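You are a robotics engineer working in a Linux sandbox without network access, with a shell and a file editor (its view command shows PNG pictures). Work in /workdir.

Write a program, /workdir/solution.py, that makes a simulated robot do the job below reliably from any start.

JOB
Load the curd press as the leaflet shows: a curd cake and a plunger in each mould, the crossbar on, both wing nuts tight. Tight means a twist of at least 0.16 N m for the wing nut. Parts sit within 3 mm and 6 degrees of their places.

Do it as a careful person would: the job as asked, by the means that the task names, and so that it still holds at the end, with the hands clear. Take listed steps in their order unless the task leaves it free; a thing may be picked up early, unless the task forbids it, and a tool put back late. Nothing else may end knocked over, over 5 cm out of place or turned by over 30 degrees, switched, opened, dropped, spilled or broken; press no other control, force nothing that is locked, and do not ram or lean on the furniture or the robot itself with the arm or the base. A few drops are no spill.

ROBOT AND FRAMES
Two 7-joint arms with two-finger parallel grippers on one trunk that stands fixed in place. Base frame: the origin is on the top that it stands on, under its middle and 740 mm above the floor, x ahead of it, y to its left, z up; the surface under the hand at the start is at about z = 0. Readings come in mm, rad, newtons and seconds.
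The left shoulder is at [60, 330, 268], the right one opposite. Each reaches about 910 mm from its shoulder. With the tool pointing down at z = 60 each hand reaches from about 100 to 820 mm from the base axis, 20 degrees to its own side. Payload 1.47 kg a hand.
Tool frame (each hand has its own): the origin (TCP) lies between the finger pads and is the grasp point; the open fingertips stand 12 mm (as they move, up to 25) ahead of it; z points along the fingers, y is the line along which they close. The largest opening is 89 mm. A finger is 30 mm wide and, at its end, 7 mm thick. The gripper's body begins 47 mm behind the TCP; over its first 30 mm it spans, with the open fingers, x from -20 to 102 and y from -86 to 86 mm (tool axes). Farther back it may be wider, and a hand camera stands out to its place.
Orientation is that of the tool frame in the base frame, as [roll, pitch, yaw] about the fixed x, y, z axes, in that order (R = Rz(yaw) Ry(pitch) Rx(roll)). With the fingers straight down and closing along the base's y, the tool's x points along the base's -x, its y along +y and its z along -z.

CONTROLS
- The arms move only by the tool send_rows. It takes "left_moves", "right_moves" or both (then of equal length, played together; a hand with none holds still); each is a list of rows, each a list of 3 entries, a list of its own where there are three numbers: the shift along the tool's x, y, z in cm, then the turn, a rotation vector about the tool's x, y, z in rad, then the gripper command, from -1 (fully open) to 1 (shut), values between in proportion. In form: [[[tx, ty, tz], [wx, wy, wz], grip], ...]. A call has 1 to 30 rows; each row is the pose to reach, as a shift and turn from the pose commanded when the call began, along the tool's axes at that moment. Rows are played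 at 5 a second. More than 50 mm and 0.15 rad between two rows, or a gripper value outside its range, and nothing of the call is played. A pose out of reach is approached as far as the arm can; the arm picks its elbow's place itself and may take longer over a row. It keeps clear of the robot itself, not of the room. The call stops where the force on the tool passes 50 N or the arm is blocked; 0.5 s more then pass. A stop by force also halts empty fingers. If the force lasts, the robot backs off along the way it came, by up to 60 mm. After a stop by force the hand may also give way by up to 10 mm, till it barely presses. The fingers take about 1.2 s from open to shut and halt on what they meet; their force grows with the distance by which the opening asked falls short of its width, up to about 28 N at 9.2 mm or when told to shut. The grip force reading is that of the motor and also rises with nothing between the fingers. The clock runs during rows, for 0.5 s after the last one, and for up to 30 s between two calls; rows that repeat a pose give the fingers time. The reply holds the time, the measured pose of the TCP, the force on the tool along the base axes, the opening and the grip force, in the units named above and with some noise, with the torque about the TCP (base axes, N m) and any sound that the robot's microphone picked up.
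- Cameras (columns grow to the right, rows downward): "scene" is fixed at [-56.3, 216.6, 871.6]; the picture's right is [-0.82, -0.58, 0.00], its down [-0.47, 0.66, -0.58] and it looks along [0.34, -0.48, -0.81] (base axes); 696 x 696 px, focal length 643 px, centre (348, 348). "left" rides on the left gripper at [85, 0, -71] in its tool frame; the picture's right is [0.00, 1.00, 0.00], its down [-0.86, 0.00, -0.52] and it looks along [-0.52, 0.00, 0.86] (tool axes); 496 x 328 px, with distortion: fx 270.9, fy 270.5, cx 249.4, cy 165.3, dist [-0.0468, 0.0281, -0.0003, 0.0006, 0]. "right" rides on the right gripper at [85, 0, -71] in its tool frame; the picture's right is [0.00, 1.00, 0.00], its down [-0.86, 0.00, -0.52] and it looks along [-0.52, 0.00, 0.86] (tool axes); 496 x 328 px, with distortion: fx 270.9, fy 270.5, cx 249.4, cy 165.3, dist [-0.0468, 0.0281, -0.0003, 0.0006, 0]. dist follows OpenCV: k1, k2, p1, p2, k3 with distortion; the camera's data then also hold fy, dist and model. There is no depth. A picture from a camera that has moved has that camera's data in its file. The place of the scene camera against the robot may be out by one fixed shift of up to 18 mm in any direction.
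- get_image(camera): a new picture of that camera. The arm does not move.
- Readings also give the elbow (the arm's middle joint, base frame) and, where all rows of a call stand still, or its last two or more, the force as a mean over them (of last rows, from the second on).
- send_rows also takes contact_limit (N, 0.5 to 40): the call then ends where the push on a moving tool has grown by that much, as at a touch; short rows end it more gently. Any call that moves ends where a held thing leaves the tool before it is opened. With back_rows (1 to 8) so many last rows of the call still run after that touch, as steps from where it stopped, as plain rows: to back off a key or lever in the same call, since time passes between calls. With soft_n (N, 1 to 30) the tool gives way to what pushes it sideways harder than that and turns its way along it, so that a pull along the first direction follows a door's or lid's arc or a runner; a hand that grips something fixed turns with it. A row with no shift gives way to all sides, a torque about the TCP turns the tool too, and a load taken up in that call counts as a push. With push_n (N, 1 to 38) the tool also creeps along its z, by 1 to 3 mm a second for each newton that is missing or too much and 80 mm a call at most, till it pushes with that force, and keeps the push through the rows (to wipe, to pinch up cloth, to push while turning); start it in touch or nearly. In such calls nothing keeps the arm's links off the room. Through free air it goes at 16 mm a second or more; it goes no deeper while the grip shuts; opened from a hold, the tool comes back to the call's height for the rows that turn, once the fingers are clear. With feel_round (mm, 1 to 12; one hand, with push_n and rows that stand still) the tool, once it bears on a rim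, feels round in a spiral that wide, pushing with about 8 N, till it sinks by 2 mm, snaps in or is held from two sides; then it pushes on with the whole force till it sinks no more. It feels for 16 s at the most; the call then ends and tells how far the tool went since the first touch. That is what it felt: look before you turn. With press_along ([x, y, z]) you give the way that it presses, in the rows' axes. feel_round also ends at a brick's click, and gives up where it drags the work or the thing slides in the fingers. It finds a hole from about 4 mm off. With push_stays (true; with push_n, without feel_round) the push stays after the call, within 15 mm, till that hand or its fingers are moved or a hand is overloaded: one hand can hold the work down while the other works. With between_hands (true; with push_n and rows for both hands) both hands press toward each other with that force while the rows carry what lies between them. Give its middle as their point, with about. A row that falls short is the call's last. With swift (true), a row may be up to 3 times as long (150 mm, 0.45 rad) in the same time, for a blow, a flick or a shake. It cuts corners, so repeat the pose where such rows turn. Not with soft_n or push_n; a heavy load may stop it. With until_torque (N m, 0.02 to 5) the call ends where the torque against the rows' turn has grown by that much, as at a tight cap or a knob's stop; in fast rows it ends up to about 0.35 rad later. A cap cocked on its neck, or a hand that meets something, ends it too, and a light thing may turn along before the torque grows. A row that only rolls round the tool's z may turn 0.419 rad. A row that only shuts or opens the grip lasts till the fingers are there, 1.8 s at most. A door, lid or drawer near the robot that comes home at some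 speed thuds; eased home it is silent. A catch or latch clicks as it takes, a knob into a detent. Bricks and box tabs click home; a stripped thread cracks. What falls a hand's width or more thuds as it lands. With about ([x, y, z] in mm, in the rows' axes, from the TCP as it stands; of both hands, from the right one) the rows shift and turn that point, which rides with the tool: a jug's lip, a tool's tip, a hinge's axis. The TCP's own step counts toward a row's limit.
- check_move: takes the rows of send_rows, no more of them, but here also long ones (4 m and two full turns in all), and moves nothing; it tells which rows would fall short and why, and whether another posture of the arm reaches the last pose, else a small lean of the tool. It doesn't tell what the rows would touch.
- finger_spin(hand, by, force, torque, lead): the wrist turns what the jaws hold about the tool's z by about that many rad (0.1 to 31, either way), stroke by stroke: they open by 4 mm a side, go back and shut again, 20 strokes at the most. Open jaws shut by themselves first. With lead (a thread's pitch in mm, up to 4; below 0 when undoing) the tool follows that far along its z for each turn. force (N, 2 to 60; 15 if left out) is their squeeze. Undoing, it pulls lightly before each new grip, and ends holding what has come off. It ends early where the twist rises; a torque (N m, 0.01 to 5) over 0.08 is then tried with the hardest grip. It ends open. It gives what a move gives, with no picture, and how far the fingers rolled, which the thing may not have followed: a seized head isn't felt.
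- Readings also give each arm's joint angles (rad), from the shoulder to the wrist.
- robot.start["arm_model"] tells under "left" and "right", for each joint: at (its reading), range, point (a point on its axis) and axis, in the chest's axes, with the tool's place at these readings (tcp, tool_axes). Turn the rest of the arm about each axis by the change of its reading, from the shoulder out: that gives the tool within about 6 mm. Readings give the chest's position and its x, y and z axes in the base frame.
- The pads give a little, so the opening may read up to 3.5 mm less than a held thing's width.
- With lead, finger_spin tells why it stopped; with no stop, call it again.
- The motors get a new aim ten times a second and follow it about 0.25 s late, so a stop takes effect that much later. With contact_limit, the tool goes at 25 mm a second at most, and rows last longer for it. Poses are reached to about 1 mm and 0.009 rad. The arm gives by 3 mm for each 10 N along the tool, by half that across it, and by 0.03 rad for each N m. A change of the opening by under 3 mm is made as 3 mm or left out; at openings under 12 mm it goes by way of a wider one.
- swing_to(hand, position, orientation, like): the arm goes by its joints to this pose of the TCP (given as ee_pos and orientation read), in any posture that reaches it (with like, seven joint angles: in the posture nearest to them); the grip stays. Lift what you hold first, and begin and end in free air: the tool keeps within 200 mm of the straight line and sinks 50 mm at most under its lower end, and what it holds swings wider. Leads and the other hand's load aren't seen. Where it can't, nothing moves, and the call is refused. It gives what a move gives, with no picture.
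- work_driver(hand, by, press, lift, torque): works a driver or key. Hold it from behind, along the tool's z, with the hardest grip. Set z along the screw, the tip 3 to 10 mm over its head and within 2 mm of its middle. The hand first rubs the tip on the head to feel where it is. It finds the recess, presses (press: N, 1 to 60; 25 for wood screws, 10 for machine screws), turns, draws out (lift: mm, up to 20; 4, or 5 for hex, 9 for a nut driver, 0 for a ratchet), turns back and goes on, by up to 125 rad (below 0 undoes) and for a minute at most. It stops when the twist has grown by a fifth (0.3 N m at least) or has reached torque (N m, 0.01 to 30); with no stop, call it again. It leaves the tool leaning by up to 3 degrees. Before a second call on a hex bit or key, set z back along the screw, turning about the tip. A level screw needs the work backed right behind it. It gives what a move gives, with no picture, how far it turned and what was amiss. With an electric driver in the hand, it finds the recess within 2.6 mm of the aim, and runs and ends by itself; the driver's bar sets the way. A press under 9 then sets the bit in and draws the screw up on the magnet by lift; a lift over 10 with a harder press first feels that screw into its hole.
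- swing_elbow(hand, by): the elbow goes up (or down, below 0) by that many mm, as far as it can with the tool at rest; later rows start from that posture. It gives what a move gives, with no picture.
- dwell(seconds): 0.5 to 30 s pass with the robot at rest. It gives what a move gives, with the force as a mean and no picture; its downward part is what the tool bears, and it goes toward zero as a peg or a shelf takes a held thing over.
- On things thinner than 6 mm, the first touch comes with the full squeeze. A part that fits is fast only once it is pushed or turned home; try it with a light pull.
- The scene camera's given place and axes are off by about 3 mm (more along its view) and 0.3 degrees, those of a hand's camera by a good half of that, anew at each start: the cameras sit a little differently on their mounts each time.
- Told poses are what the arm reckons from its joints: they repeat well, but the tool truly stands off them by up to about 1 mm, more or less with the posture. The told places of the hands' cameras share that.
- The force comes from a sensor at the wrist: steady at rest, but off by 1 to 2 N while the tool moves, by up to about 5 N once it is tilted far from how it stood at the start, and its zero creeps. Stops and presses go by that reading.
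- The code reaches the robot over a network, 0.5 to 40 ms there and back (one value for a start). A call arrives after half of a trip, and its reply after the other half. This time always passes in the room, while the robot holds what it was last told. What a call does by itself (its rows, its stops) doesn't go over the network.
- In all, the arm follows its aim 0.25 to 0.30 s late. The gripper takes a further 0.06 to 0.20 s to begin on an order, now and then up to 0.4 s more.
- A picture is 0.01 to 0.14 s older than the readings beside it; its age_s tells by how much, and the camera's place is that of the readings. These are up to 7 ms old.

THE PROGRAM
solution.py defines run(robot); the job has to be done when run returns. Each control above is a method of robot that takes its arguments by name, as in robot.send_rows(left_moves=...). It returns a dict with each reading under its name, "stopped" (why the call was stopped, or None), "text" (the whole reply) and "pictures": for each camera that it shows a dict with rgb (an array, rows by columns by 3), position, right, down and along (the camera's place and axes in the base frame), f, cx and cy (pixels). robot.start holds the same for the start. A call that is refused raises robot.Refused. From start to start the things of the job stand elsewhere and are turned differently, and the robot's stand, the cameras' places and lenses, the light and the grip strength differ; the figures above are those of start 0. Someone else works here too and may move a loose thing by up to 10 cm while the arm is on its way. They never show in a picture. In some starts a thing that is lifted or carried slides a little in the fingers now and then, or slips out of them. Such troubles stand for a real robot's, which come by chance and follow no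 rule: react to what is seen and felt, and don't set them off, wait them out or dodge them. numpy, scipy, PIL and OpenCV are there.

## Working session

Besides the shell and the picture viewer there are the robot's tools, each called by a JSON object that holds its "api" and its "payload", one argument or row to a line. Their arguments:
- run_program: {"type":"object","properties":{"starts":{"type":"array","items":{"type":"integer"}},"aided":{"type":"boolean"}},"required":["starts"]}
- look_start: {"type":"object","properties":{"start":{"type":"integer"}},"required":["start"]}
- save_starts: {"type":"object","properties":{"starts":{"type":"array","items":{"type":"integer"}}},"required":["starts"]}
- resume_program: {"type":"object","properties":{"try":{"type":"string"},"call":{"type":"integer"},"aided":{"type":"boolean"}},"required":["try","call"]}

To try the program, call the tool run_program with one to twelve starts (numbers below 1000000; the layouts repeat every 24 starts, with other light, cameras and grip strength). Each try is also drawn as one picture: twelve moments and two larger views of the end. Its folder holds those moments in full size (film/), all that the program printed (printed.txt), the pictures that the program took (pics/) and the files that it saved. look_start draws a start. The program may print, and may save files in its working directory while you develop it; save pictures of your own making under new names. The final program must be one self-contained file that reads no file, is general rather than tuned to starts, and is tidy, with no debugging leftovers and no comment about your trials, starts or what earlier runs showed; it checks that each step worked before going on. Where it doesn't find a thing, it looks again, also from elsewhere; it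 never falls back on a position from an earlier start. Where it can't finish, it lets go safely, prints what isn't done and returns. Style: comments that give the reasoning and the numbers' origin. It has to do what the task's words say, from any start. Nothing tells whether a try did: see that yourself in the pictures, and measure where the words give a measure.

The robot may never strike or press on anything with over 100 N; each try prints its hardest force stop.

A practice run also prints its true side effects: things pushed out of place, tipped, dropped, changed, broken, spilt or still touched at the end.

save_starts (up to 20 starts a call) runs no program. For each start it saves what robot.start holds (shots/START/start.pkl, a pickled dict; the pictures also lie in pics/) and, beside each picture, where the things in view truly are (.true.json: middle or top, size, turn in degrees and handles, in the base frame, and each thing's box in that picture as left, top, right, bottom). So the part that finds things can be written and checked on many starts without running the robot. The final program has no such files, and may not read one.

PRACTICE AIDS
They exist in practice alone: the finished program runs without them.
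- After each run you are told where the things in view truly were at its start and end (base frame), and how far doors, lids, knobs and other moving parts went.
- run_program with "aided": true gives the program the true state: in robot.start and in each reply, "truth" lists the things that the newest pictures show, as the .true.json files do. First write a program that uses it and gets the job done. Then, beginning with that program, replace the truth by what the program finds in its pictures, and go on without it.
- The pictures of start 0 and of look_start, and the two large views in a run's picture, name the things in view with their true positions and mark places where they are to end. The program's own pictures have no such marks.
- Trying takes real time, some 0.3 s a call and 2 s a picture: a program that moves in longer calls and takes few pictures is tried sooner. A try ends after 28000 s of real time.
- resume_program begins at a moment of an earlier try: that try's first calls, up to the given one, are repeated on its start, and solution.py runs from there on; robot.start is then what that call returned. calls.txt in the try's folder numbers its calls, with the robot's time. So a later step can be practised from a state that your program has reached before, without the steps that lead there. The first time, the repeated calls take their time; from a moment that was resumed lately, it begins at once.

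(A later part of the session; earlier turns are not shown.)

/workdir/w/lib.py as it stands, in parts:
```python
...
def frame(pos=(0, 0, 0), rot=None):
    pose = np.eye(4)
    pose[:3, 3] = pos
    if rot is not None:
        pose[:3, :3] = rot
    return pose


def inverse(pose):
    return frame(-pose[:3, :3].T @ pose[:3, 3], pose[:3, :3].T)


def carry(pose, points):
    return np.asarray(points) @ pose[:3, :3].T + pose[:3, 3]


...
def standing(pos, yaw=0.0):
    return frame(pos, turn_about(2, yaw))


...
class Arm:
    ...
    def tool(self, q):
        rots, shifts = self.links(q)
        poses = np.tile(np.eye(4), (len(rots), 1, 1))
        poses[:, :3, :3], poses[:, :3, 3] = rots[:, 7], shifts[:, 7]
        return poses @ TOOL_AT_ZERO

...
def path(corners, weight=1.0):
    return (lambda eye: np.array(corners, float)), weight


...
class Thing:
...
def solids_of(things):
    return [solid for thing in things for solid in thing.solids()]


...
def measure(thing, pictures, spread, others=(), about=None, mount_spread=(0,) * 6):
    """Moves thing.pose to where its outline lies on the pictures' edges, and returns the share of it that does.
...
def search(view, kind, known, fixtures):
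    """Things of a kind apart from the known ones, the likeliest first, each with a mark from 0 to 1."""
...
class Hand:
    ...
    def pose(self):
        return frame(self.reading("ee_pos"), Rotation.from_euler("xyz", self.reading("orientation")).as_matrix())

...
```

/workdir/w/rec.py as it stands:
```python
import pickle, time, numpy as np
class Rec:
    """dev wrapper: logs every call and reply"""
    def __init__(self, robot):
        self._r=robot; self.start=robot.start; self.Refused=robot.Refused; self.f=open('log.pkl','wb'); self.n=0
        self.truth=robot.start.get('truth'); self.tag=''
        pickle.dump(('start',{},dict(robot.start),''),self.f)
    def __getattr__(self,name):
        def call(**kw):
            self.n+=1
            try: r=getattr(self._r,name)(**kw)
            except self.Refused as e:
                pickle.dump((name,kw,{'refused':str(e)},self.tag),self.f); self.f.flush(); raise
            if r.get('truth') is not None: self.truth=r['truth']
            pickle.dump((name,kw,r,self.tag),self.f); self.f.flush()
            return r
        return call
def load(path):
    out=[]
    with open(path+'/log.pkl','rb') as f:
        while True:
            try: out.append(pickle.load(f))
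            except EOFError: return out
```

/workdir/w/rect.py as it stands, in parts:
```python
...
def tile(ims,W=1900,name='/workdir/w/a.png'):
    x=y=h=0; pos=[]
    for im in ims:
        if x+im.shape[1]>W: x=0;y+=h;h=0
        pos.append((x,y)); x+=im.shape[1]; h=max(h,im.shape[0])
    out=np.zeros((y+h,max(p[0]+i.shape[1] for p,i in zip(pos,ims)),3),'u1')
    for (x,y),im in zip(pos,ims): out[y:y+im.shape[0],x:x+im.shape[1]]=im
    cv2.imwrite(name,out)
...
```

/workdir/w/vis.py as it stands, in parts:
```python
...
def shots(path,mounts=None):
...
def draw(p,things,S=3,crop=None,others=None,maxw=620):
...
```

```bash
cd /workdir && sed -n 136,148p runs/036_start4/dev.txt | cut -c1-200; for s in 0 3 5 6 8 9 10 17 20; do echo "== $s"; awk '/plan \(.nut/{f=1} f' runs/036_start$s/dev.txt | grep "held nut\|place press\|line {'contact_limit': 3\|check" | sed 's/stopped in.*//; s/{.contact_limit.: 3}//; s/^\[[0-9]* [0-9]*s r[0-9]*\]//' | cut -c1-150 | head -20; done | head -150
```

```text
[331 464s r604] standing nut n1 sh0.77 [200.8 -0.2  7.5] d[-0. -0. 0.] t0.0 y-93.5 | err[1.8 0.8 -3. ] t0 y-94.0
[334 468s r606] standing nut n1 sh0.69 [200.2 -0.4  9.3] d[-0. -0. 0.] t0.0 y-94.0 | err[1.2 0.6 -1.2] t0 y-94.0
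[336 472s r609] line {'contact_limit': 5} short 0.0 [199.7  -0.6  39.1] goal [200.2  -0.4  39.3] F [-0.3  0.   0. ] 
[339 477s r616] fetch ok None
[341 478s r618] held nut n1 sh0.64 [200.9  0.5 184.8] d[0.6 1. 0.1] t0.0 y-94.1 | err[0.9 0.5 -0.7] t0 y-94.0 w41.7 inhand[-0.9 1. 29.9]
[345 483s r625] held nut n1 sh0.55 [221.2 -354.5 185.4] d[0.2 1.1 0.1] t0.2 y118.6 | err[-0.8 -0.5 -2.1] t5 y123.0 w41.7 inhand[-0.2 0.2 29.8]
[345 483s r625] place press n1 sh0.56 [217.9 -256.6  0.3] d[1. 0.1 0.3] t0.0 y-87.4 | err[1.9 0.4 0.3] t0 y-87.0
[348 486s r630] held nut n1 sh0.50 [222.7 -356.2 160.2] d[0. 0.3 0.1] t0.2 y117.4 | err[-0.3 -0.2 -1.3] t5 y123.0 w41.7 inhand[0. -0. 29.7]
[348 486s r630] place press n1 sh0.54 [217.8 -256.5  0.2] d[1. 0.2 0.2] t0.0 y-87.3 | err[1.8 0.5 0.2] t0 y-87.0
[350 489s r634] line {'contact_limit': 3} short 6.7 [ 225.6 -360.9  178.9] goal [ 225.3 -360.6  172.2] F [-0.2  0.2  0.3] stopped in row 8 (right hand): the force on the tool changed by as muc
[353 493s r639] line {'contact_limit': 3} short 4.4 [ 222.6 -356.3  178.3] goal [ 222.6 -356.4  173.9] F [-0.4  0.2  0.5] stopped in row 7 (right hand): the force on the tool changed by as muc
[356 496s r642] held nut n1 sh0.50 [222.5 -356.4 159.8] d[-0.1 -0.2 0.1] t0.2 y117.4 | err[-0.5 -0.4 -1.7] t5 y123.0 w41.7 inhand[-0.2 0. 29.6]
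[356 496s r642] place press n1 sh0.56 [217.9 -256.5  0.2] d[1. 0.2 0.2] t0.0 y-87.4 | err[1.9 0.5 0.2] t0 y-87.0
== 0
 held nut n1 sh0.72 [212.2 10. 185.3] d[1.3 0.5 -0.1] t0.3 y18.7 | err[1.3 -0. -0.2] t1 y-161.0 w41.6 inhand[-0.3 -1.3 30. ]
 held nut n1 sh0.71 [264.4 -353.9 184.9] d[1. 1.6 0. ] t0.0 y-63.8 | err[1.4 0.1 0.4] t0 y116.0 w41.6 inhand[-1.9 -0.3 30. ]
 place press n1 sh0.63 [243.9 -257.9  0.7] d[-0.4 -0.4 0.7] t0.0 y-79.7 | err[0.9 0.1 0.7] t0 y-79.0
 held nut n1 sh0.72 [262.2 -355.3 160.3] d[0.  0.1 -0. ] t0.0 y-64.0 | err[1.2 0.7 -0.2] t0 y116.0 w41.6 inhand[-2. -0.2 30. ]
 place press n1 sh0.65 [243.9 -258.2  0.5] d[-0.4 -0.7 0.5] t0.0 y-79.8 | err[0.9 -0.2 0.5] t0 y-79.0
 line  short 6.9 [ 258.1 -352.8  179.9] goal [ 257.5 -352.6  172.9] F [-0.6  0.2  0.1] 
 line  short 0.8 [ 260.1 -357.1  175.7] goal [ 259.7 -357.1  174.8] F [ 0.2 -0.6 -3.1] 
 check nut n1 sh0.75 [262.2 -356.2 145. ] d[-0.5 -0.4 -0.3] t0.3 y-64.3 | err[1.1 0.8 -0.5] t0 y116.0
 place press n1 sh0.59 [243.4 -258.5  0.3] d[-0.9 -1.  0.3] t0.0 y-80.1 | err[0.4 -0.5 0.3] t0 y-80.0
 place press n1 sh0.62 [243. -258.  -0.] d[-1.4 -0.5 -0. ] t0.0 y-79.5 | err[-0. 0. -0.] t0 y-80.0
 held nut n1 sh0.74 [262.5 91.4 185.5] d[1.1 0. -0. ] t0.2 y-24.0 | err[1.4 0.4 -0. ] t0 y156.0 w41.6 inhand[-0.7 -1. 29.7]
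 held nut n1 sh0.54 [225.8 -156.7 185.1] d[-0.  1.5 -0. ] t0.1 y-84.6 | err[0.8 0.3 0.6] t7 y101.0 w41.6 inhand[-0.9 0.5 29.7]
 place press n1 sh0.69 [245.4 -258.   0.1] d[1.1 -0.5 0.1] t0.0 y-80.4 | err[1.4 0. 0.1] t0 y-80.0
 held nut n1 sh0.52 [228.7 -159.3 160.6] d[-0.2 -0.1 -0. ] t0.1 y-85.7 | err[0.7 -0.3 0.1] t7 y101.0 w41.6 inhand[-0.7 0.4 29.8]
 place press n1 sh0.66 [245.2 -258.1  -0.1] d[0.9 -0.6 -0.1] t0.0 y-80.4 | err[1.2 -0.1 -0.1] t0 y-80.0
 line  short 9.1 [ 227.5 -154.8  181. ] goal [ 227.1 -155.1  171.9] F [-0.3  0.1  0.3] 
 line  short 2.5 [ 228.3 -160.6  178.6] goal [ 228.  -160.   176.1] F [-0.4 -0.6 -0.4] 
 check nut n1 sh0.68 [228.4 -159.6 145.9] d[2.4 -0.4 0.6] t0.6 y-80.5 | err[1.3 0.5 0.4] t0 y100.0
 place press n1 sh0.62 [244.6 -258.  -0.1] d[0.3 -0.5 -0.1] t0.0 y-80.0 | err[0.6 -0. -0.1] t0 y-80.0
 place press n1 sh0.61 [245.7 -257.9  -0.2] d[1.4 -0.4 -0.2] t0.0 y-80.3 | err[1.7 0.1 -0.2] t0 y-80.0
== 3
 held nut n1 sh0.66 [218.4 382.4 184.3] d[0.  0.2 -0. ] t0.0 y93.7 | err[-0.6 0.4 -0.2] t0 y-87.0 w42.0 inhand[0.1 -0.2 30.7]
 held nut n1 sh0.77 [293.3 117.3 184.6] d[-0.2 0.1 0. ] t0.1 y34.2 | err[0.3 0.4 -0.9] t0 y-145.0 w42.0 inhand[-0.1 -0. 30.7]
 place press n1 sh0.81 [203.4 158.5 -0.3] d[0.4 0.1 -0.3] t0.0 y-24.8 | err[-0.6 0.5 -0.3] t0 y-25.0
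 held nut n1 sh0.74 [294.5 116.2 159.7] d[-0.1 -0.5 -0. ] t0.1 y34.7 | err[-0.5 0.2 0.2] t0 y-145.0 w42.0 inhand[0.3 0.4 30.7]
 place press n1 sh0.75 [203.2 158.5 -0.3] d[0.3 0.1 -0.3] t0.0 y-24.7 | err[-0.8 0.5 -0.3] t0 y-25.0
 line  short 7.3 [290.1 114.5 180.1] goal [290.1 114.3 172.7] F [-0.1 -0.7  0.6] 
 line  short 0.8 [294.9 116.7 175.8] goal [294.3 117.1 175.1] F [ 1.8  0.1 -1. ] 
 check nut n1 sh0.72 [294.4 116.7 145.3] d[0.7 0.3 0. ] t1.1 y34.0 | err[-0.6 0.5 -0.2] t0 y-145.0
 place press n1 sh0.70 [203.4 158.8 -0. ] d[0.4 0.4 -0. ] t0.0 y-24.7 | err[-0.6 0.8 -0. ] t0 y-25.0
 place press n1 sh0.75 [203.4 158.6 -0.1] d[0.4 0.2 -0.1] t0.0 y-24.7 | err[-0.6 0.6 -0.1] t0 y-25.0
 held nut n1 sh0.69 [212.3 491.8 185.4] d[-0.2 0.1 0. ] t0.0 y93.1 | err[-0.7 0.8 -0.1] t0 y-87.0 w41.6 inhand[-0.2 -0.2 29.8]
 held nut n1 sh0.69 [112.5 200.8 185. ] d[0. 0.1 0.1] t0.1 y65.1 | err[-0.5 0.7 -0.5] t0 y-115.0 w41.6 inhand[-0.2 -0.3 29.7]
 place press n1 sh0.82 [204.2 158.6  0. ] d[1.3 0.2 0. ] t0.0 y-24.7 | err[0.2 0.6 0. ] t0 y-24.0
 held nut n1 sh0.66 [113. 199.8 160.2] d[-0.3 -0.3 0. ] t0.1 y65.4 | err[-1.  0.8 -0.3] t0 y-115.0 w41.6 inhand[-0.3 0.1 29.7]
 place press n1 sh0.80 [204.1 158.3  0. ] d[1.1 -0.2 0. ] t0.0 y-24.7 | err[0.1 0.3 0. ] t0 y-24.0
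 line  short 7.1 [111.8 195.6 179.1] goal [111.5 195.6 172. ] F [ 0.2 -0.5  1. ] 
 line  short 1.6 [113.5 199.9 175.8] goal [113.6 200.1 174.2] F [ 0.4 -0.5  0.6] 
 check nut n1 sh0.65 [112.5 200.1 144.9] d[0.3 -0.3 -0.4] t1.1 y65.3 | err[-0.3 0. -0.6] t0 y-115.0
 place press n1 sh0.76 [204.1 158.3  0. ] d[1.2 -0.2 0. ] t0.0 y-24.7 | err[0.1 0.3 0. ] t0 y-24.0
== 5
 held nut n1 sh0.44 [332.  -8.9 183.8] d[0.3 -0.5 0. ] t0.0 y161.5 | err[-0. -0.9 -0.7] t0 y-18.0 w41.6 inhand[0.  0.4 30.3]
 held nut n1 sh0.67 [281.1 -370.1 184.6] d[2.2 -0.9 -0.1] t0.2 y75.5 | err[1.1 -1. -0.9] t0 y-104.0 w41.6 inhand[2.4 0.7 30.4]
 place press n1 sh0.60 [278.3 -269.5  -0.1] d[0.4 -0.7 -0.1] t0.0 y-89.5 | err[1.3 -1.5 -0.1] t0 y-89.0
 held nut n1 sh0.55 [278.5 -369.1 159.4] d[-0.7 0.1 0. ] t0.2 y75.3 | err[0.5 -1. -1.1] t0 y-104.0 w41.6 inhand[1.6 0.8 30.4]
 place press n1 sh0.56 [278.2 -269.3  -0.2] d[0.3 -0.5 -0.2] t0.0 y-89.3 | err[1.2 -1.3 -0.2] t0 y-89.0
 line  short 6.9 [ 277.6 -372.8  179.5] goal [ 276.9 -372.9  172.5] F [-0.8 -0.9  1.9] 
 line  short 1.4 [ 278.4 -367.9  175.9] goal [ 278.1 -368.   174.5] F [-0.4 -1.   1.8] 
 check nut n1 sh0.68 [279. -368.8 145. ] d[0.2 0. -0.3] t1.2 y75.6 | err[1.2 -0.8 -0.5] t0 y-105.0
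 place press n1 sh0.53 [279.1 -269.5  -0.2] d[1.2 -0.7 -0.2] t0.0 y-89.2 | err[2.1 -1.5 -0.2] t0 y-89.0
 place press n1 sh0.54 [278.8 -269.1  0. ] d[0.9 -0.3 0. ] t0.0 y-89.3 | err[1.8 -1.1 0. ] t0 y-89.0
 held nut n1 sh0.69 [240.  74.7 184.7] d[0.6 -1.1 -0.1] t0.0 y123.4 | err[1. -0.3 0.2] t0 y123.0 w41.6 inhand[0.  1.2 30.6]
 held nut n1 sh0.63 [278.2 -169.  185.3] d[1.1 0. -0.2] t0.1 y75.1 | err[1.2 -1. -0.2] t0 y75.0 w41.6 inhand[1.1 0.9 30.8]
 place press n1 sh0.62 [279.2 -269.3  0.4] d[1.3 -0.5 0.4] t0.0 y-90.0 | err[2.2 -1.3 0.4] t0 y-90.0
 held nut n1 sh0.63 [279.3 -169.6 160.7] d[0.2 0.3 -0.1] t0.1 y75.0 | err[1.3 -0.6 0.2] t0 y75.0 w41.6 inhand[1.2 0.6 30.9]
 place press n1 sh0.60 [278.9 -269.   0.2] d[1. -0.2 0.2] t0.0 y-90.2 | err[1.9 -1.  0.2] t0 y-90.0
 line  short 7.3 [ 277.  -173.2  180.8] goal [ 277.1 -172.9  173.5] F [-0.9 -1.7  1.7] 
 line  short 0.8 [ 278.  -167.8  176.6] goal [ 278.3 -168.1  175.8] F [-0.4 -0.6  1.2] 
 check nut n1 sh0.66 [278.1 -168.8 144.2] d[1.2 -0. -1.1] t1.1 y75.4 | err[0.3 -0.9 -1.3] t0 y75.0
 place press n1 sh0.54 [278.9 -269.1  0.3] d[1. -0.3 0.3] t0.0 y-90.2 | err[1.9 -1.1 0.3] t0 y-90.0
 place press n1 sh0.59 [279.1 -269.3  0.3] d[1.3 -0.4 0.3] t0.0 y-90.1 | err[2.1 -1.3 0.3] t0 y-90.0
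== 6
 held nut n1 sh0.73 [202.3 23. 185. ] d[0.4 -0.9 -0. ] t0.1 y-68.7 | err[1.2 -1. -0.5] t1 y-68.0 w41.6 inhand[0.2 -1. 30.5]
 held nut n1 sh0.63 [200.4 -363.2 185.6] d[1.4 -1.3 -0. ] t0.1 y107.6 | err[0.5 -0.2 0.1] t1 y109.0 w41.6 inhand[1.2 0.7 30.5]
 place press n1 sh0.56 [194.1 -262.3  -0. ] d[0.2 -0.2 -0. ] t0.0 y-87.0 | err[1.1 -1.3 -0. ] t0 y-87.0
 held nut n1 sh0.63 [199.5 -361.7 160.1] d[-0.1 -0.1 0. ] t0.1 y107.3 | err[0.5 -0.7 -0.4] t1 y109.0 w41.6 inhand[1.  0.8 30.5]
 place press n1 sh0.59 [194. -262.1  -0. ] d[0. -0. -0.] t0.0 y-87.0 | err[1. -1.1 -0. ] t0 y-87.0
 line  short 7.7 [ 200.  -366.6  180.6] goal [ 199.5 -366.3  172.8] F [0.6 1.1 0.1] 
 line  short 2.9 [ 198.1 -361.3  178.5] goal [ 198.  -361.6  175.5] F [ 0.5  1.3 -0.7] 
 check nut n1 sh0.57 [198.6 -361.6 145.2] d[-0.3 0.4 -0.1] t0.4 y108.2 | err[0.7 -0.6 -0.3] t0 y108.0
 place press n1 sh0.49 [194.2 -262.4  -0.1] d[0.2 -0.3 -0.1] t0.0 y-86.8 | err[1.2 -1.4 -0.1] t0 y-87.0
== 8
 held nut n1 sh0.68 [200.3 71.3 184.5] d[-0.2 0.4 -0.1] t0.3 y145.9 | err[0.3 0.3 1. ] t0 y146.0 w42.0 inhand[-0.1 -0.4 30.5]
 held nut n1 sh0.69 [217. -147.5 185.5] d[0.5 0.2 -0. ] t0.2 y117.4 | err[0. 0.5 1. ] t0 y118.0 w42.0 inhand[0.4 -0.3 30.5]
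 place press n1 sh0.64 [212.6 -247.3  0.5] d[0.6 0.4 0.5] t0.0 y87.4 | err[0.6 -0.3 0.5] t0 y-92.0
 held nut n1 sh0.66 [217.5 -147.7 160.8] d[0.1 -0.4 -0. ] t0.2 y117.3 | err[0.5 0.3 0.3] t0 y118.0 w42.0 inhand[0.3 0.1 30.6]
 place press n1 sh0.63 [212.8 -247.5  0.7] d[0.7 0.3 0.7] t0.0 y87.3 | err[0.8 -0.5 0.7] t0 y-92.0
 line  short 7.5 [ 219.9 -151.4  181.1] goal [ 219.5 -152.   173.6] F [-0.3  0.1  0.3] 
 line  short 3.2 [ 217.3 -147.3  179.3] goal [ 217.2 -147.5  176.1] F [-0.6  0.4 -0.3] 
 held nut n1 sh0.61 [216.9 -147.6 160.8] d[-0.4 -0.3 -0. ] t0.2 y116.6 | err[-0.1 -0.7 0.3] t3 y118.0 w42.0 inhand[-0.2 0.1 30.6]
 place press n1 sh0.63 [212.8 -247.4  0.6] d[0.8 0.4 0.6] t0.0 y87.3 | err[0.8 -0.4 0.6] t0 y-92.0
 line  short 7.5 [ 220.4 -151.2  181.1] goal [ 220.  -151.6  173.5] F [-0.4  0.1  0.3] 
 line  short 3.0 [ 217.7 -147.   179.1] goal [ 217.7 -147.2  176. ] F [-0.2  0.4 -0.4] 
 check nut n1 sh0.73 [215.8 -147.2 145.3] d[-0.8 0.6 0. ] t0.4 y114.2 | err[-1.1 -0.2 -0.2] t0 y114.0
 place press n1 sh0.61 [212.5 -247.5  0.4] d[0.5 0.2 0.4] t0.0 y87.3 | err[0.5 -0.5 0.4] t0 y-92.0
 place press n1 sh0.78 [212.1 -247.6  0.2] d[0.1 0.1 0.2] t0.0 y87.4 | err[0.1 -0.6 0.2] t0 y-92.0
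 held nut n1 sh0.67 [204.2  8.2 184.7] d[0.8 -1.3 0.1] t0.0 y-91.8 | err[0.2 -0.8 0.2] t1 y-93.0 w41.6 inhand[-1. -1.3 30.1]
 held nut n1 sh0.65 [207.1 -348.7 185.1] d[-0.4 -1.2 0.1] t0.1 y118.2 | err[-0.9 -0.7 -0.4] t1 y117.0 w41.6 inhand[-1.9 -0.3 30. ]
 place press n1 sh0.63 [212.5 -247.2  0.3] d[0.5 0.5 0.3] t0.0 y87.3 | err[0.5 -0.2 0.3] t0 y-92.0
 held nut n1 sh0.60 [207.6 -346.9 160.9] d[0.1 -0.2 -0. ] t0.2 y118.0 | err[-1.4 -0.9 0.4] t1 y117.0 w41.6 inhand[-1.8 -0.1 30.1]
 place press n1 sh0.59 [212.2 -247.5  0.1] d[0.2 0.3 0.1] t0.0 y87.5 | err[0.2 -0.5 0.1] t0 y-92.0
 line  short 7.5 [ 212.3 -350.9  179.9] goal [ 211.8 -351.1  172.4] F [0.  0.6 0. ] 
== 9
 held nut n1 sh0.64 [220.5 89. 185.6] d[0.7 -0.6 0. ] t0.0 y129.6 | err[0.5 -0. -0.9] t0 y-51.0 w41.6 inhand[-0.1 0.9 30.1]
 held nut n1 sh0.59 [198.4 -341.2 185.1] d[0. 1.1 0.1] t0.2 y40.6 | err[0.4 -0.2 -1.4] t4 y-136.0 w41.6 inhand[-0.9 0.1 30.1]
 place press n1 sh0.78 [198.3 -243.   0.1] d[0.2 -0.4 0.1] t0.0 y-89.8 | err[1.3 0. 0.1] t0 y-90.0
 held nut n1 sh0.55 [198.9 -342.9 160.1] d[0.5 -0.1 -0. ] t0.2 y39.6 | err[-0.1 0. -1.4] t4 y-136.0 w41.6 inhand[-0.5 -0.1 30.1]
 place press n1 sh0.73 [198.6 -242.8  -0.1] d[0.5 -0.3 -0.1] t0.0 y-89.8 | err[1.6 0.2 -0.1] t0 y-90.0
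 line  short 6.5 [ 195.9 -346.2  178.9] goal [ 195.7 -346.8  172.3] F [-0.3 -0.1  0.5] 
 line  short 1.6 [ 199.  -343.   175.4] goal [ 199.3 -343.3  173.8] F [-0.2 -0.2  0.5] 
 check nut n1 sh0.66 [198.3 -342.7 145.1] d[-0.1 -0.1 -0.2] t1.6 y44.9 | err[1.5 0.1 -0.4] t0 y-136.0
 place press n1 sh0.72 [198.5 -242.7  0.1] d[0.3 -0.1 0.1] t0.0 y-89.8 | err[1.5 0.3 0.1] t0 y-90.0
== 10
 held nut n1 sh0.67 [214.5 -12.8 185.6] d[-0.1 -0.3 -0. ] t0.1 y-90.8 | err[0.5 0.2 0.1] t0 y-90.0 w41.6 inhand[0.5 -0.3 30.1]
 held nut n1 sh0.67 [216.6 -346.6 184.8] d[1.7 0.4 -0.1] t0.3 y126.1 | err[0.6 0.4 0.3] t0 y126.0 w41.6 inhand[2.1 0.4 30.2]
 place press n1 sh0.57 [207.3 -246.9  0.3] d[1. 0.4 0.3] t0.0 y-85.1 | err[2.3 0.1 0.3] t0 y-85.0
 held nut n1 sh0.61 [215.8 -346.4 160.3] d[0.1 -0.6 0. ] t0.3 y126.3 | err[0.8 0.6 -0.2] t0 y126.0 w41.6 inhand[1.8 1. 30.2]
 place press n1 sh0.56 [207.5 -246.9  0.2] d[1.2 0.4 0.2] t0.0 y-85.1 | err[2.5 0.1 0.2] t0 y-85.0
 line  short 7.5 [ 217.7 -350.6  180.2] goal [ 217.  -351.   172.6] F [-1.  -0.5  0.7] 
 line  short 3.5 [ 214.  -346.6  178.8] goal [ 214.1 -346.9  175.2] F [-1.  -0.9  0.5] 
 held nut n1 sh0.60 [216.6 -345.3 159.9] d[-0.  0.7 -0. ] t0.3 y126.4 | err[1.7 0.8 0.4] t0 y126.0 w41.6 inhand[2.2 0.4 30.2]
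 place press n1 sh0.55 [207.6 -246.8  0.1] d[1.3 0.5 0.1] t0.0 y-85.1 | err[2.6 0.2 0.1] t0 y-85.0
 line  short 7.5 [ 218.3 -351.3  180.2] goal [ 217.1 -351.5  172.6] F [-0.7 -0.3  0.8] 
 line  short 4.0 [ 214.5 -347.   179.2] goal [ 214.2 -347.5  175.1] F [-0.8 -0.6 -0.1] 
 held nut n1 sh0.58 [216.9 -346.4 160. ] d[0.4 -0.6 -0. ] t0.3 y126.2 | err[1.9 0.6 0.5] t1 y126.0 w41.6 inhand[2.1 1.1 30.2]
 place press n1 sh0.58 [207.7 -247.3  0.2] d[1.4 0. 0.2] t0.0 y-85.1 | err[2.7 -0.3 0.2] t0 y-85.0
 line  short 7.3 [ 218.4 -351.1  180. ] goal [ 218.1 -351.4  172.7] F [-0.6 -0.5  0.7] 
 line  short 5.1 [ 215.9 -346.8  180.2] goal [ 215.2 -347.4  175.1] F [-0.5 -0.6  0.4] 
 held nut n1 sh0.60 [217.9 -346.3 159.8] d[-0.1 0.5 -0. ] t0.3 y126.4 | err[2. 0.8 0.3] t1 y126.0 w41.6 inhand[2.3 0.6 30.3]
 place press n1 sh0.57 [207.6 -246.7  0.2] d[1.3 0.6 0.2] t0.0 y-85.1 | err[2.6 0.3 0.2] t0 y-85.0
 line  short 7.3 [ 216.6 -351.1  180.1] goal [ 215.7 -351.3  172.7] F [-0.9 -0.6  0.4] 
 line  short 0.8 [ 212.9 -347.7  175.8] goal [ 212.7 -347.3  175.1] F [ 0.1 -0.7  0.3] 
 check nut n1 sh0.58 [214.9 -347.  145.1] d[0.1 -0.1 -0.2] t0.6 y126.4 | err[0.9 -0.1 -0.4] t0 y126.0
== 17
 held nut n1 sh0.74 [232.7 46.1 184.9] d[-0.6 0.1 -0.1] t0.0 y-16.4 | err[-1.3 0.1 0.4] t0 y163.0 w42.0 inhand[0.  0.6 29.6]
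 held nut n1 sh0.69 [222.5 -352.9 184.8] d[-1.5 0.9 -0. ] t0.2 y-149.9 | err[-0.5 1.1 0.3] t0 y30.0 w42.0 inhand[1.6 -0.3 29.7]
 place press n1 sh0.73 [223.9 -254.1  0.1] d[0. 0.2 0.1] t0.0 y-89.8 | err[-1.1 0.9 0.1] t0 y-90.0
 held nut n1 sh0.64 [224.2 -354.6 160.1] d[0.2 -0.1 0. ] t0.2 y-150.8 | err[-0.8 1.4 0.6] t0 y30.0 w42.0 inhand[1.3 -0.2 29.6]
 place press n1 sh0.72 [223.9 -254.2  -0. ] d[0.1 0.1 -0. ] t0.0 y-89.8 | err[-1.1 0.8 -0. ] t0 y-90.0
 line  short 7.9 [ 229.6 -352.8  179.9] goal [ 229.2 -352.8  171.9] F [0.1 0.4 0.8] 
 line  short 0.6 [ 225.2 -354.9  175.5] goal [ 224.9 -355.2  174.8] F [ 0.3 -0.3  0.2] 
 check nut n1 sh0.68 [224.4 -353.8 146.6] d[0.5 0.5 1.3] t0.6 y-150.1 | err[-0.6 1.3 1.1] t0 y30.0
 place press n1 sh0.64 [225. -254.3  0.5] d[1.2 -0.  0.5] t0.0 y-90.1 | err[-0.  0.7 0.5] t0 y-90.0
 place press n1 sh0.57 [224.9 -254.5  0.5] d[1.1 -0.3 0.5] t0.0 y-90.3 | err[-0.1 0.5 0.5] t0 y-90.0
 held nut n1 sh0.65 [227.  -3.2 184.7] d[0.3 0.7 0.1] t0.1 y-89.6 | err[-0.9 0.8 0.2] t1 y-90.0 w41.6 inhand[-0.1 0.7 30.1]
 held nut n1 sh0.74 [223.3 -154.8 184.6] d[-0.5 -0.3 0.1] t0.1 y-119.0 | err[-0.7 1.2 0.1] t2 y-121.0 w41.6 inhand[0.2 0.2 30. ]
 place press n1 sh0.71 [224.3 -254.5  0.1] d[0.5 -0.3 0.1] t0.0 y-90.0 | err[-0.7 0.5 0.1] t0 y-90.0
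 held nut n1 sh0.72 [223.8 -154.7 160.4] d[0.1 0.1 0.1] t0.1 y-119.2 | err[-0.2 1.3 -0.1] t2 y-121.0 w41.6 inhand[0.1 0.3 30. ]
 place press n1 sh0.67 [224.5 -254.4  0.2] d[0.7 -0.2 0.2] t0.0 y-90.0 | err[-0.5 0.6 0.2] t0 y-90.0
 line  short 7.3 [ 226.9 -150.1  179.8] goal [ 227.  -150.5  172.5] F [ 0.3 -0.5  0.6] 
 line  short 0.8 [ 224.2 -154.6  175.7] goal [ 224.4 -154.7  174.8] F [0.2 0.1 0.4] 
 check nut n1 sh0.74 [223.9 -154.  146.2] d[0.2 0.2 0.9] t0.5 y-120.7 | err[-1.2 1.  0.7] t0 y-121.0
 place press n1 sh0.64 [224.5 -254.5  -0.1] d[0.7 -0.2 -0.1] t0.0 y-90.0 | err[-0.5 0.5 -0.1] t0 y-90.0
 place press n1 sh0.68 [224.7 -254.7  -0. ] d[0.9 -0.5 -0. ] t0.0 y-90.0 | err[-0.3 0.3 -0. ] t0 y-90.0
== 20
 held nut n1 sh0.56 [225.6 -11.3 184.3] d[1.1 -0. -0.1] t0.0 y176.7 | err[0.6 0.7 -0.2] t0 y176.0 w41.9 inhand[0.2 1.1 30.5]
 held nut n1 sh0.64 [222.7 -345.3 183.9] d[-0.8 0.8 -1.1] t0.2 y104.9 | err[-0.3 -0.3 -0.6] t0 y106.0 w41.9 inhand[-0.3 0.2 31.5]
 place press n1 sh0.61 [221.2 -246.4  -0.1] d[0.1 0. -0.1] t0.0 y-88.9 | err[1.2 0.6 -0.1] t0 y-89.0
 held nut n1 sh0.63 [222.8 -346.3 159.8] d[0.2 -0.1 -0. ] t0.2 y105.2 | err[-0.2 -0.3 -0.7] t0 y106.0 w41.9 inhand[-0.2 0.3 31.5]
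```

```bash
cd /workdir && cat w/pic.py; grep -n "held nut" runs/036_start10/dev.txt | cut -c1-60; grep -n "mount" runs/036_start*/dev.txt | sed 's/\[[0-9]* [0-9]*s r[0-9]*\]//' | awk 'NR%2==0' | cut -c1-220
```

```text
import sys; sys.path.insert(0,'/workdir/w')
from rec import load
from rect import tile
import cv2,numpy as np
# pic.py run calls [scale] [x0,x1,y0,y1]
L=load('/workdir/runs/'+sys.argv[1]); S=float(sys.argv[3]) if len(sys.argv)>3 else 1
c=[int(v) for v in sys.argv[4].split(',')] if len(sys.argv)>4 else (0,496,0,328); ims=[]
for i in map(int,sys.argv[2].split(',')):
    while L[i][0]!='get_image': i-=1
    im=cv2.resize(list(L[i][2]['pictures'].values())[0]['rgb'][c[2]:c[3],c[0]:c[1],::-1].copy(),None,fx=S,fy=S,interpolation=cv2.INTER_CUBIC)
    cv2.putText(im,f'{i} {L[i][3]}',(3,14),0,.5,(0,255,255),1); ims.append(im)
tile(ims,W=1600)
137:[338 474s r622] held nut n1 sh0.67 [214.5 -12.8 185.6] d
138:[342 480s r630] held nut n1 sh0.67 [216.6 -346.6 184.8] 
140:[345 482s r632] held nut n1 sh0.61 [215.8 -346.4 160.3] 
144:[353 492s r645] held nut n1 sh0.60 [216.6 -345.3 159.9] 
148:[361 502s r657] held nut n1 sh0.58 [216.9 -346.4 160. ] 
152:[369 510s r670] held nut n1 sh0.60 [217.9 -346.3 159.8] 
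runs/036_start0/dev.txt:4: calibrate press n4 sh0.77 [244.3 -257.5  0. ] d[0. -0. 0.] t0.0 y-79.5 | err[1.3 0.5 0. ] t0 y-79.0 mount [1.2 0.8 0.2 -2.1 1.8 0.3]
runs/036_start10/dev.txt:4: calibrate press n4 sh0.76 [206.3 -247.3  0. ] d[0. 0. 0.] t0.0 y-85.1 | err[1.3 -0.3 0. ] t0 y-85.0 mount [-2.6 -0.7 0.1 1. -1.8 0.4]
runs/036_start11/dev.txt:4: calibrate press n4 sh0.76 [205.1 -249.4  0. ] d[0. 0. 0.] t0.0 y86.9 | err[0.1 -1.4 0. ] t0 y-93.0 mount [1.5 0.6 1.7 -4.2 2.9 1.9]
runs/036_start17/dev.txt:4: calibrate press n4 sh0.80 [223.8 -254.2  0. ] d[0. -0. 0.] t0.0 y-90.0 | err[-1.2 0.8 0. ] t0 y-90.0 mount [0.7 -0.9 -1.1 -2.1 1.8 0.8]
runs/036_start20/dev.txt:4: calibrate press n4 sh0.76 [221.2 -246.5  0. ] d[0. 0. 0.] t0.0 y-89.0 | err[1.2 0.5 0. ] t0 y-89.0 mount [0. -0.6 1.3 -3.4 -0.5 -0.4]
runs/036_start3/dev.txt:4: calibrate press n4 sh0.76 [203. 158.4 -0. ] d[-0. -0. 0.] t0.0 y-24.8 | err[-1.  0.4 0. ] t0 y-25.0 mount [1.7 -1.1 -5.5 -3.8 1.5 0.6]
runs/036_start4/dev.txt:4: calibrate press n4 sh0.79 [216.9 -256.7  0. ] d[0. -0. 0.] t0.0 y-87.4 | err[0.9 0.3 0. ] t0 y-87.0 mount [1.6 -0.8 -2.1 -2.6 1.6 0.4]
runs/036_start5/dev.txt:4: calibrate press n4 sh0.75 [277.9 -268.8  0. ] d[-0. -0. 0.] t0.0 y-89.5 | err[0.9 -0.8 0. ] t0 y-89.0 mount [-1. -0.5 0.7 3.1 3.2 2.4]
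runs/036_start6/dev.txt:4: calibrate press n4 sh0.76 [194. -262.1  0. ] d[-0. 0. 0.] t0.0 y-87.2 | err[1. -1.1 0. ] t0 y-87.0 mount [-0.9 0.6 -1.4 -1.9 6.1 4.4]
runs/036_start8/dev.txt:4: calibrate press n4 sh0.80 [212. -247.7  0. ] d[-0. -0. 0.] t0.0 y87.3 | err[0. -0.7 0. ] t0 y-92.0 mount [-1.7 0.3 -2.3 -2.  2.2 2.5]
runs/036_start9/dev.txt:4: calibrate press n4 sh0.75 [198.1 -242.6  0. ] d[-0. 0. 0.] t0.0 y-89.8 | err[1.1 0.4 0. ] t0 y-90.0 mount [-3.2 0.6 2.3 -1.7 3.9 5.1]
```

```bash
cd /workdir && cat > w/ov.py <<'EOF'
import sys; sys.path.insert(0,'/workdir/w')
from vis import *
import re
def mount_of(run):
    l=[l for l in open(f'/workdir/runs/{run}/dev.txt') if 'mount' in l][1]
    return np.array(l.split('mount')[1].strip(' []\n').split(),float)/[1,1,1,1e3,1e3,1e3]
def press_of(run):
    l=[l for l in open(f'/workdir/runs/{run}/dev.txt') if 'mount' in l][1]
    xy=np.array(re.search(r'sh[\d.]+ \[(.*?)\]',l).group(1).split(),float); y=float(re.search(r' y(-?[\d.]+) ',l).group(1))
    return standing(xy,np.radians(y))
def pics(run):
    m=mount_of(run); return {p.call:p for p in shots(run,{'left':m,'right':m})}
if __name__=='__main__':
    ims=[]
    for run,call in (('036_start10',345),('036_start4',348)):
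        P=pics(run); p=P[call]; press=Thing('press',press_of(run))
        others=[t for t in p.things if t.kind!='press' and t.pose[2,3]>20]
        measure(press,[p],(1.5,1.5,.3,0,0,.004),solids_of(others))
        ims.append(draw(p,[press],S=1.6,others=others+[press],maxw=800))
        ims.append(cv2.resize(p.data['rgb'][110:250,170:330,::-1].copy(),None,fx=4,fy=4,interpolation=cv2.INTER_CUBIC))
    tile(ims,W=1500)
EOF
python3 w/ov.py
```

```text
(no output)
```

View /workdir/w/a.png

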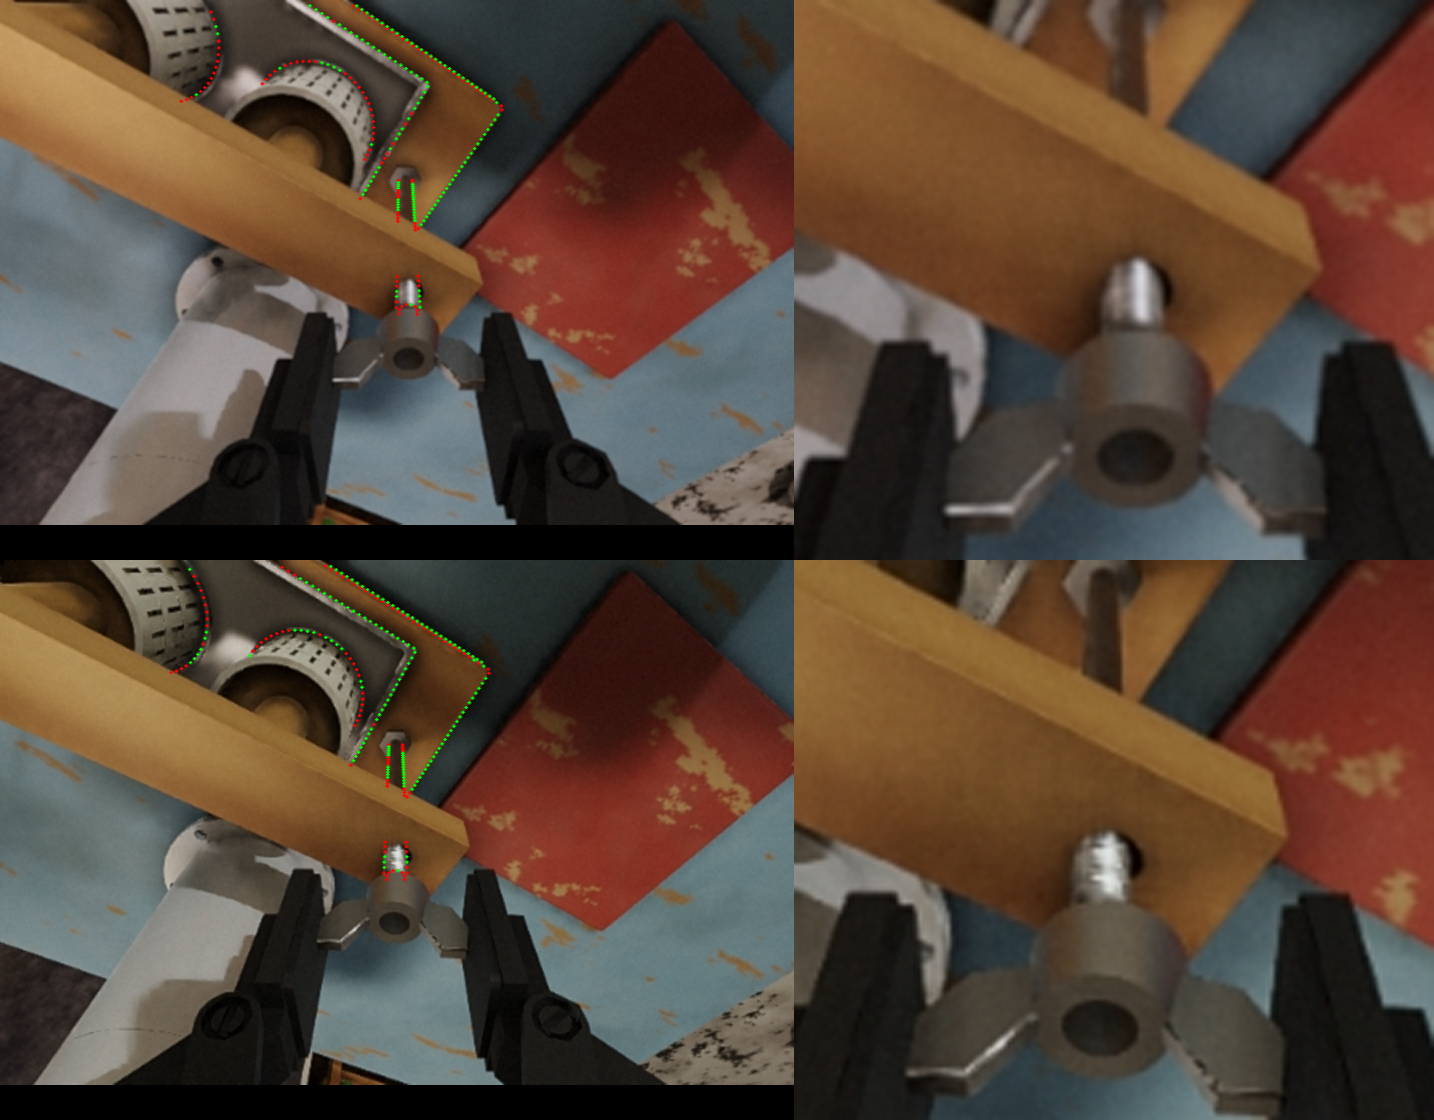

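```bash
cd /workdir && cat > w/ref.py <<'EOF'
import sys; sys.path.insert(0,'/workdir/w')
from ov import *
np.set_printoptions(precision=1)
res={}
for s in (0,3,4,5,6,8,9,10,17,20):
    run=f'036_start{s}'; P=pics(run); L=open(f'/workdir/runs/{run}/dev.txt').read().split('\n')
    checks=[int(l[1:].split()[0]) for l in L if 'check nut' in l]; last=None
    for l in L:
        if 'held nut' not in l: continue
        call=int(l[1:].split()[0]); p=P[call]; nxt=[c for c in checks if c>call]
        pos=np.array(re.search(r'sh[\d.]+ \[(.*?)\]',l).group(1).split(),float); yaw=float(re.search(r' y(-?[\d.]+) ',l).group(1))
        err=np.array(re.search(r'err\[(.*?)\]',l).group(1).split(),float)
        if not nxt or np.linalg.norm(pos[:2]-press_of(run)[:2,3])>115: continue
        level='hover' if pos[2]>175 else 'low'
        if (nxt[0],level)==last or (s==4 and call>516): continue
        last=(nxt[0],level)
        true=min([t for t in P[nxt[0]].truth if t['name'].endswith('nut')],key=lambda t:np.linalg.norm(t['centre']-pos))['centre'][:2]
        nut=Thing('nut',standing(pos,np.radians(yaw))); p0=press_of(run); end=np.sign(carry(inverse(p0),pos)[0])
        parts=[Thing(k,p0@frame(pl)) for k,pl in STEPS[:7]]; bar=parts[-1]
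        out={}
        press=Thing('press',p0); measure(press,[p],(1.5,1.5,.3,0,0,.004),solids_of(parts+[nut])); out['A']=carry(press.pose,(100*end,0,150))
        pr=Thing('press',p0); measure(pr,[p],(1.5,1.5,.3,.004,.004,.004),solids_of(parts+[nut]),frame(p.eye)); out['B']=carry(pr.pose,(100*end,0,150))
        b=Thing('bar',bar.pose); sh=measure(b,[p],(1.5,1.5,.3,0,0,.004),solids_of([nut,press])); out['C']=carry(b.pose,(100*end,0,18))
        b=Thing('bar',bar.pose); sh2=measure(b,[p],(1.5,1.5,1,.01,.01,.01),solids_of([nut,press])); out['D']=carry(b.pose,(100*end,0,18))
        R=p.tool[:2,:2].T
        rel={k:R@(v[:2]-true-err[:2]) for k,v in out.items()}
        print(s,call,level,' '.join(f'{k}{v}' for k,v in rel.items()),f'sh{sh:.2f} {sh2:.2f} z{out["D"][2]:.1f}')
        for k,v in rel.items(): res.setdefault((level,k),[]).append(v)
for k,v in res.items(): v=np.array(v); print(k,'mean',v.mean(0).round(2),'rms',np.sqrt((v**2).mean(0)).round(2).tolist(),'max',np.linalg.norm(v,axis=1).max().round(1))
EOF
python3 w/ref.py; for s in 0 3 4 5 6 8 9 10 17 20; do echo -n "$s bar tries: "; awk '/plan \(.bar/{f=1} /check bar/{f=0} f' runs/036_start$s/dev.txt | grep -c "contact_limit': 3"; done
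```

```text
0 339 hover A[0.2 0.8] B[-0.3  0.6] C[-0.8 -0.3] D[-0.9 -0.3] sh0.79 0.79 z137.7
0 342 low A[ 0.6 -0. ] B[ 0.5 -0.1] C[-0.5 -0.9] D[-0.8 -1. ] sh0.82 0.82 z137.3
0 460 hover A[-1.1  0.1] B[-1.1  0.1] C[-1.4 -0.6] D[-1.2 -0.7] sh0.79 0.79 z138.5
0 463 low A[-1.1  0.6] B[-0.7  0.5] C[-1.2 -0.3] D[-1.1 -0.3] sh0.78 0.79 z138.1
3 341 hover A[-0.9  0.8] B[-0.8  0.8] C[0.6 0.5] D[0.4 0.4] sh0.70 0.70 z137.3
3 344 low A[-0.7  0.1] B[-0.6  0.2] C[ 0.8 -0.1] D[ 0.5 -0.1] sh0.65 0.66 z137.5
3 460 hover A[ 0.9 -0.1] B[0.6 0.2] C[ 1.8 -0.6] D[ 1.5 -0.6] sh0.85 0.84 z137.7
3 463 low A[1.3 0.1] B[1.3 0.6] C[ 1.6 -0.4] D[ 1.5 -0.4] sh0.79 0.80 z137.7
4 345 hover A[2.5 0.3] B[2.  0.1] C[2.2 1.1] D[1.9 1.2] sh0.82 0.84 z137.2
4 348 low A[1.9 0.3] B[ 1.7 -0. ] C[1.8 1. ] D[1.5 1. ] sh0.82 0.85 z137.3
5 419 hover A[0.1 0.5] B[0.  0.1] C[ 0.8 -0.8] D[ 0.9 -0.8] sh0.79 0.80 z138.3
5 422 low A[1.  0.1] B[ 0.9 -0. ] C[ 0.9 -0.8] D[ 1.  -0.9] sh0.79 0.81 z138.1
5 533 hover A[0.  0.3] B[-0.4  0.2] C[ 0.5 -0.7] D[-0.2 -0.8] sh0.61 0.64 z136.5
5 536 low A[0.1 0.4] B[-0.1 -0. ] C[ 0.2 -0.7] D[-0.6 -0.5] sh0.70 0.78 z136.0
6 348 hover A[0.4 1.1] B[0.2 0.7] C[1.1 1.8] D[0.9 1.8] sh0.76 0.78 z137.5
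6 351 low A[0.6 0.4] B[0.6 0.2] C[1.2 1.2] D[0.9 1.2] sh0.79 0.82 z137.2
8 350 hover A[-0.3  0.9] B[-0.6  0.5] C[ 0.  -0.5] D[-0.3 -0.7] sh0.77 0.78 z137.4
8 353 low A[-0.5  0.7] B[-0.5  0.1] C[-0.5 -0.7] D[-0.8 -0.9] sh0.70 0.72 z137.2
8 480 hover A[ 0.9 -0.2] B[ 0.5 -0.5] C[ 1.2 -1.4] D[ 1.4 -1.5] sh0.79 0.81 z138.4
8 483 low A[1.4 0.1] B[ 1.  -0.1] C[ 1.4 -1.4] D[ 1.8 -1.6] sh0.77 0.80 z138.5
9 402 hover A[ 0.6 -1. ] B[ 0.4 -0.8] C[ 1.1 -0.2] D[ 0.8 -0.1] sh0.77 0.78 z137.1
9 405 low A[ 1.3 -1.6] B[ 1.1 -1.5] C[ 1.7 -0.7] D[ 1.  -0.6] sh0.75 0.77 z136.5
10 342 hover A[0.9 0.6] B[0.4 0.5] C[0.3 1.5] D[-0.1  1.5] sh0.78 0.80 z137.3
10 345 low A[0.9 0.9] B[0.6 0.6] C[0.1 1.5] D[-0.4  1.6] sh0.73 0.76 z136.9
17 363 hover A[-0.  -0.4] B[-0.1 -0.2] C[0.4 0.8] D[0.9 0.9] sh0.83 0.82 z138.6
17 366 low A[-0.5 -0.4] B[-0.7 -0.2] C[0.1 1. ] D[0.3 1.1] sh0.79 0.80 z138.3
17 482 hover A[-0.4 -0.6] B[-0.2 -0.5] C[ 0.5 -0.2] D[ 0.3 -0.1] sh0.67 0.68 z137.5
17 485 low A[-0.2 -0.7] B[ 0.2 -0.7] C[ 0.8 -0.1] D[ 0.6 -0.1] sh0.69 0.69 z137.5
20 341 hover A[ 1.6 -0.5] B[ 1.6 -0.6] C[ 2.1 -0.9] D[ 2.5 -1.1] sh0.73 0.75 z138.8
20 344 low A[ 1.3 -0.2] B[ 1.3 -0.3] C[ 2.  -0.8] D[ 2.6 -0.9] sh0.75 0.78 z138.9
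20 454 hover A[-0.  -0.4] B[ 0.  -0.2] C[ 0.6 -0.4] D[ 0.6 -0.4] sh0.66 0.67 z138.1
20 457 low A[ 0.1 -0.3] B[0.3 0.1] C[ 0.6 -0.2] D[ 0.3 -0.2] sh0.66 0.67 z137.6
('hover', 'A') mean [0.3 0.1] rms [0.95, 0.61] max 2.5
('hover', 'B') mean [0.1 0.1] rms [0.79, 0.48] max 2.0
('hover', 'C') mean [ 0.7 -0.1] rms [1.15, 0.89] max 2.5
('hover', 'D') mean [ 0.6 -0.1] rms [1.12, 0.93] max 2.8
('low', 'A') mean [0.5 0. ] rms [0.98, 0.58] max 2.1
('low', 'B') mean [ 0.4 -0. ] rms [0.87, 0.49] max 1.8
('low', 'C') mean [ 0.7 -0.2] rms [1.14, 0.85] max 2.2
('low', 'D') mean [ 0.5 -0.1] rms [1.15, 0.9] max 2.7
0 bar tries: 1
3 bar tries: 1
4 bar tries: 2
5 bar tries: 2
6 bar tries: 1
8 bar tries: 2
9 bar tries: 1
10 bar tries: 1
17 bar tries: 2
20 bar tries: 1
```

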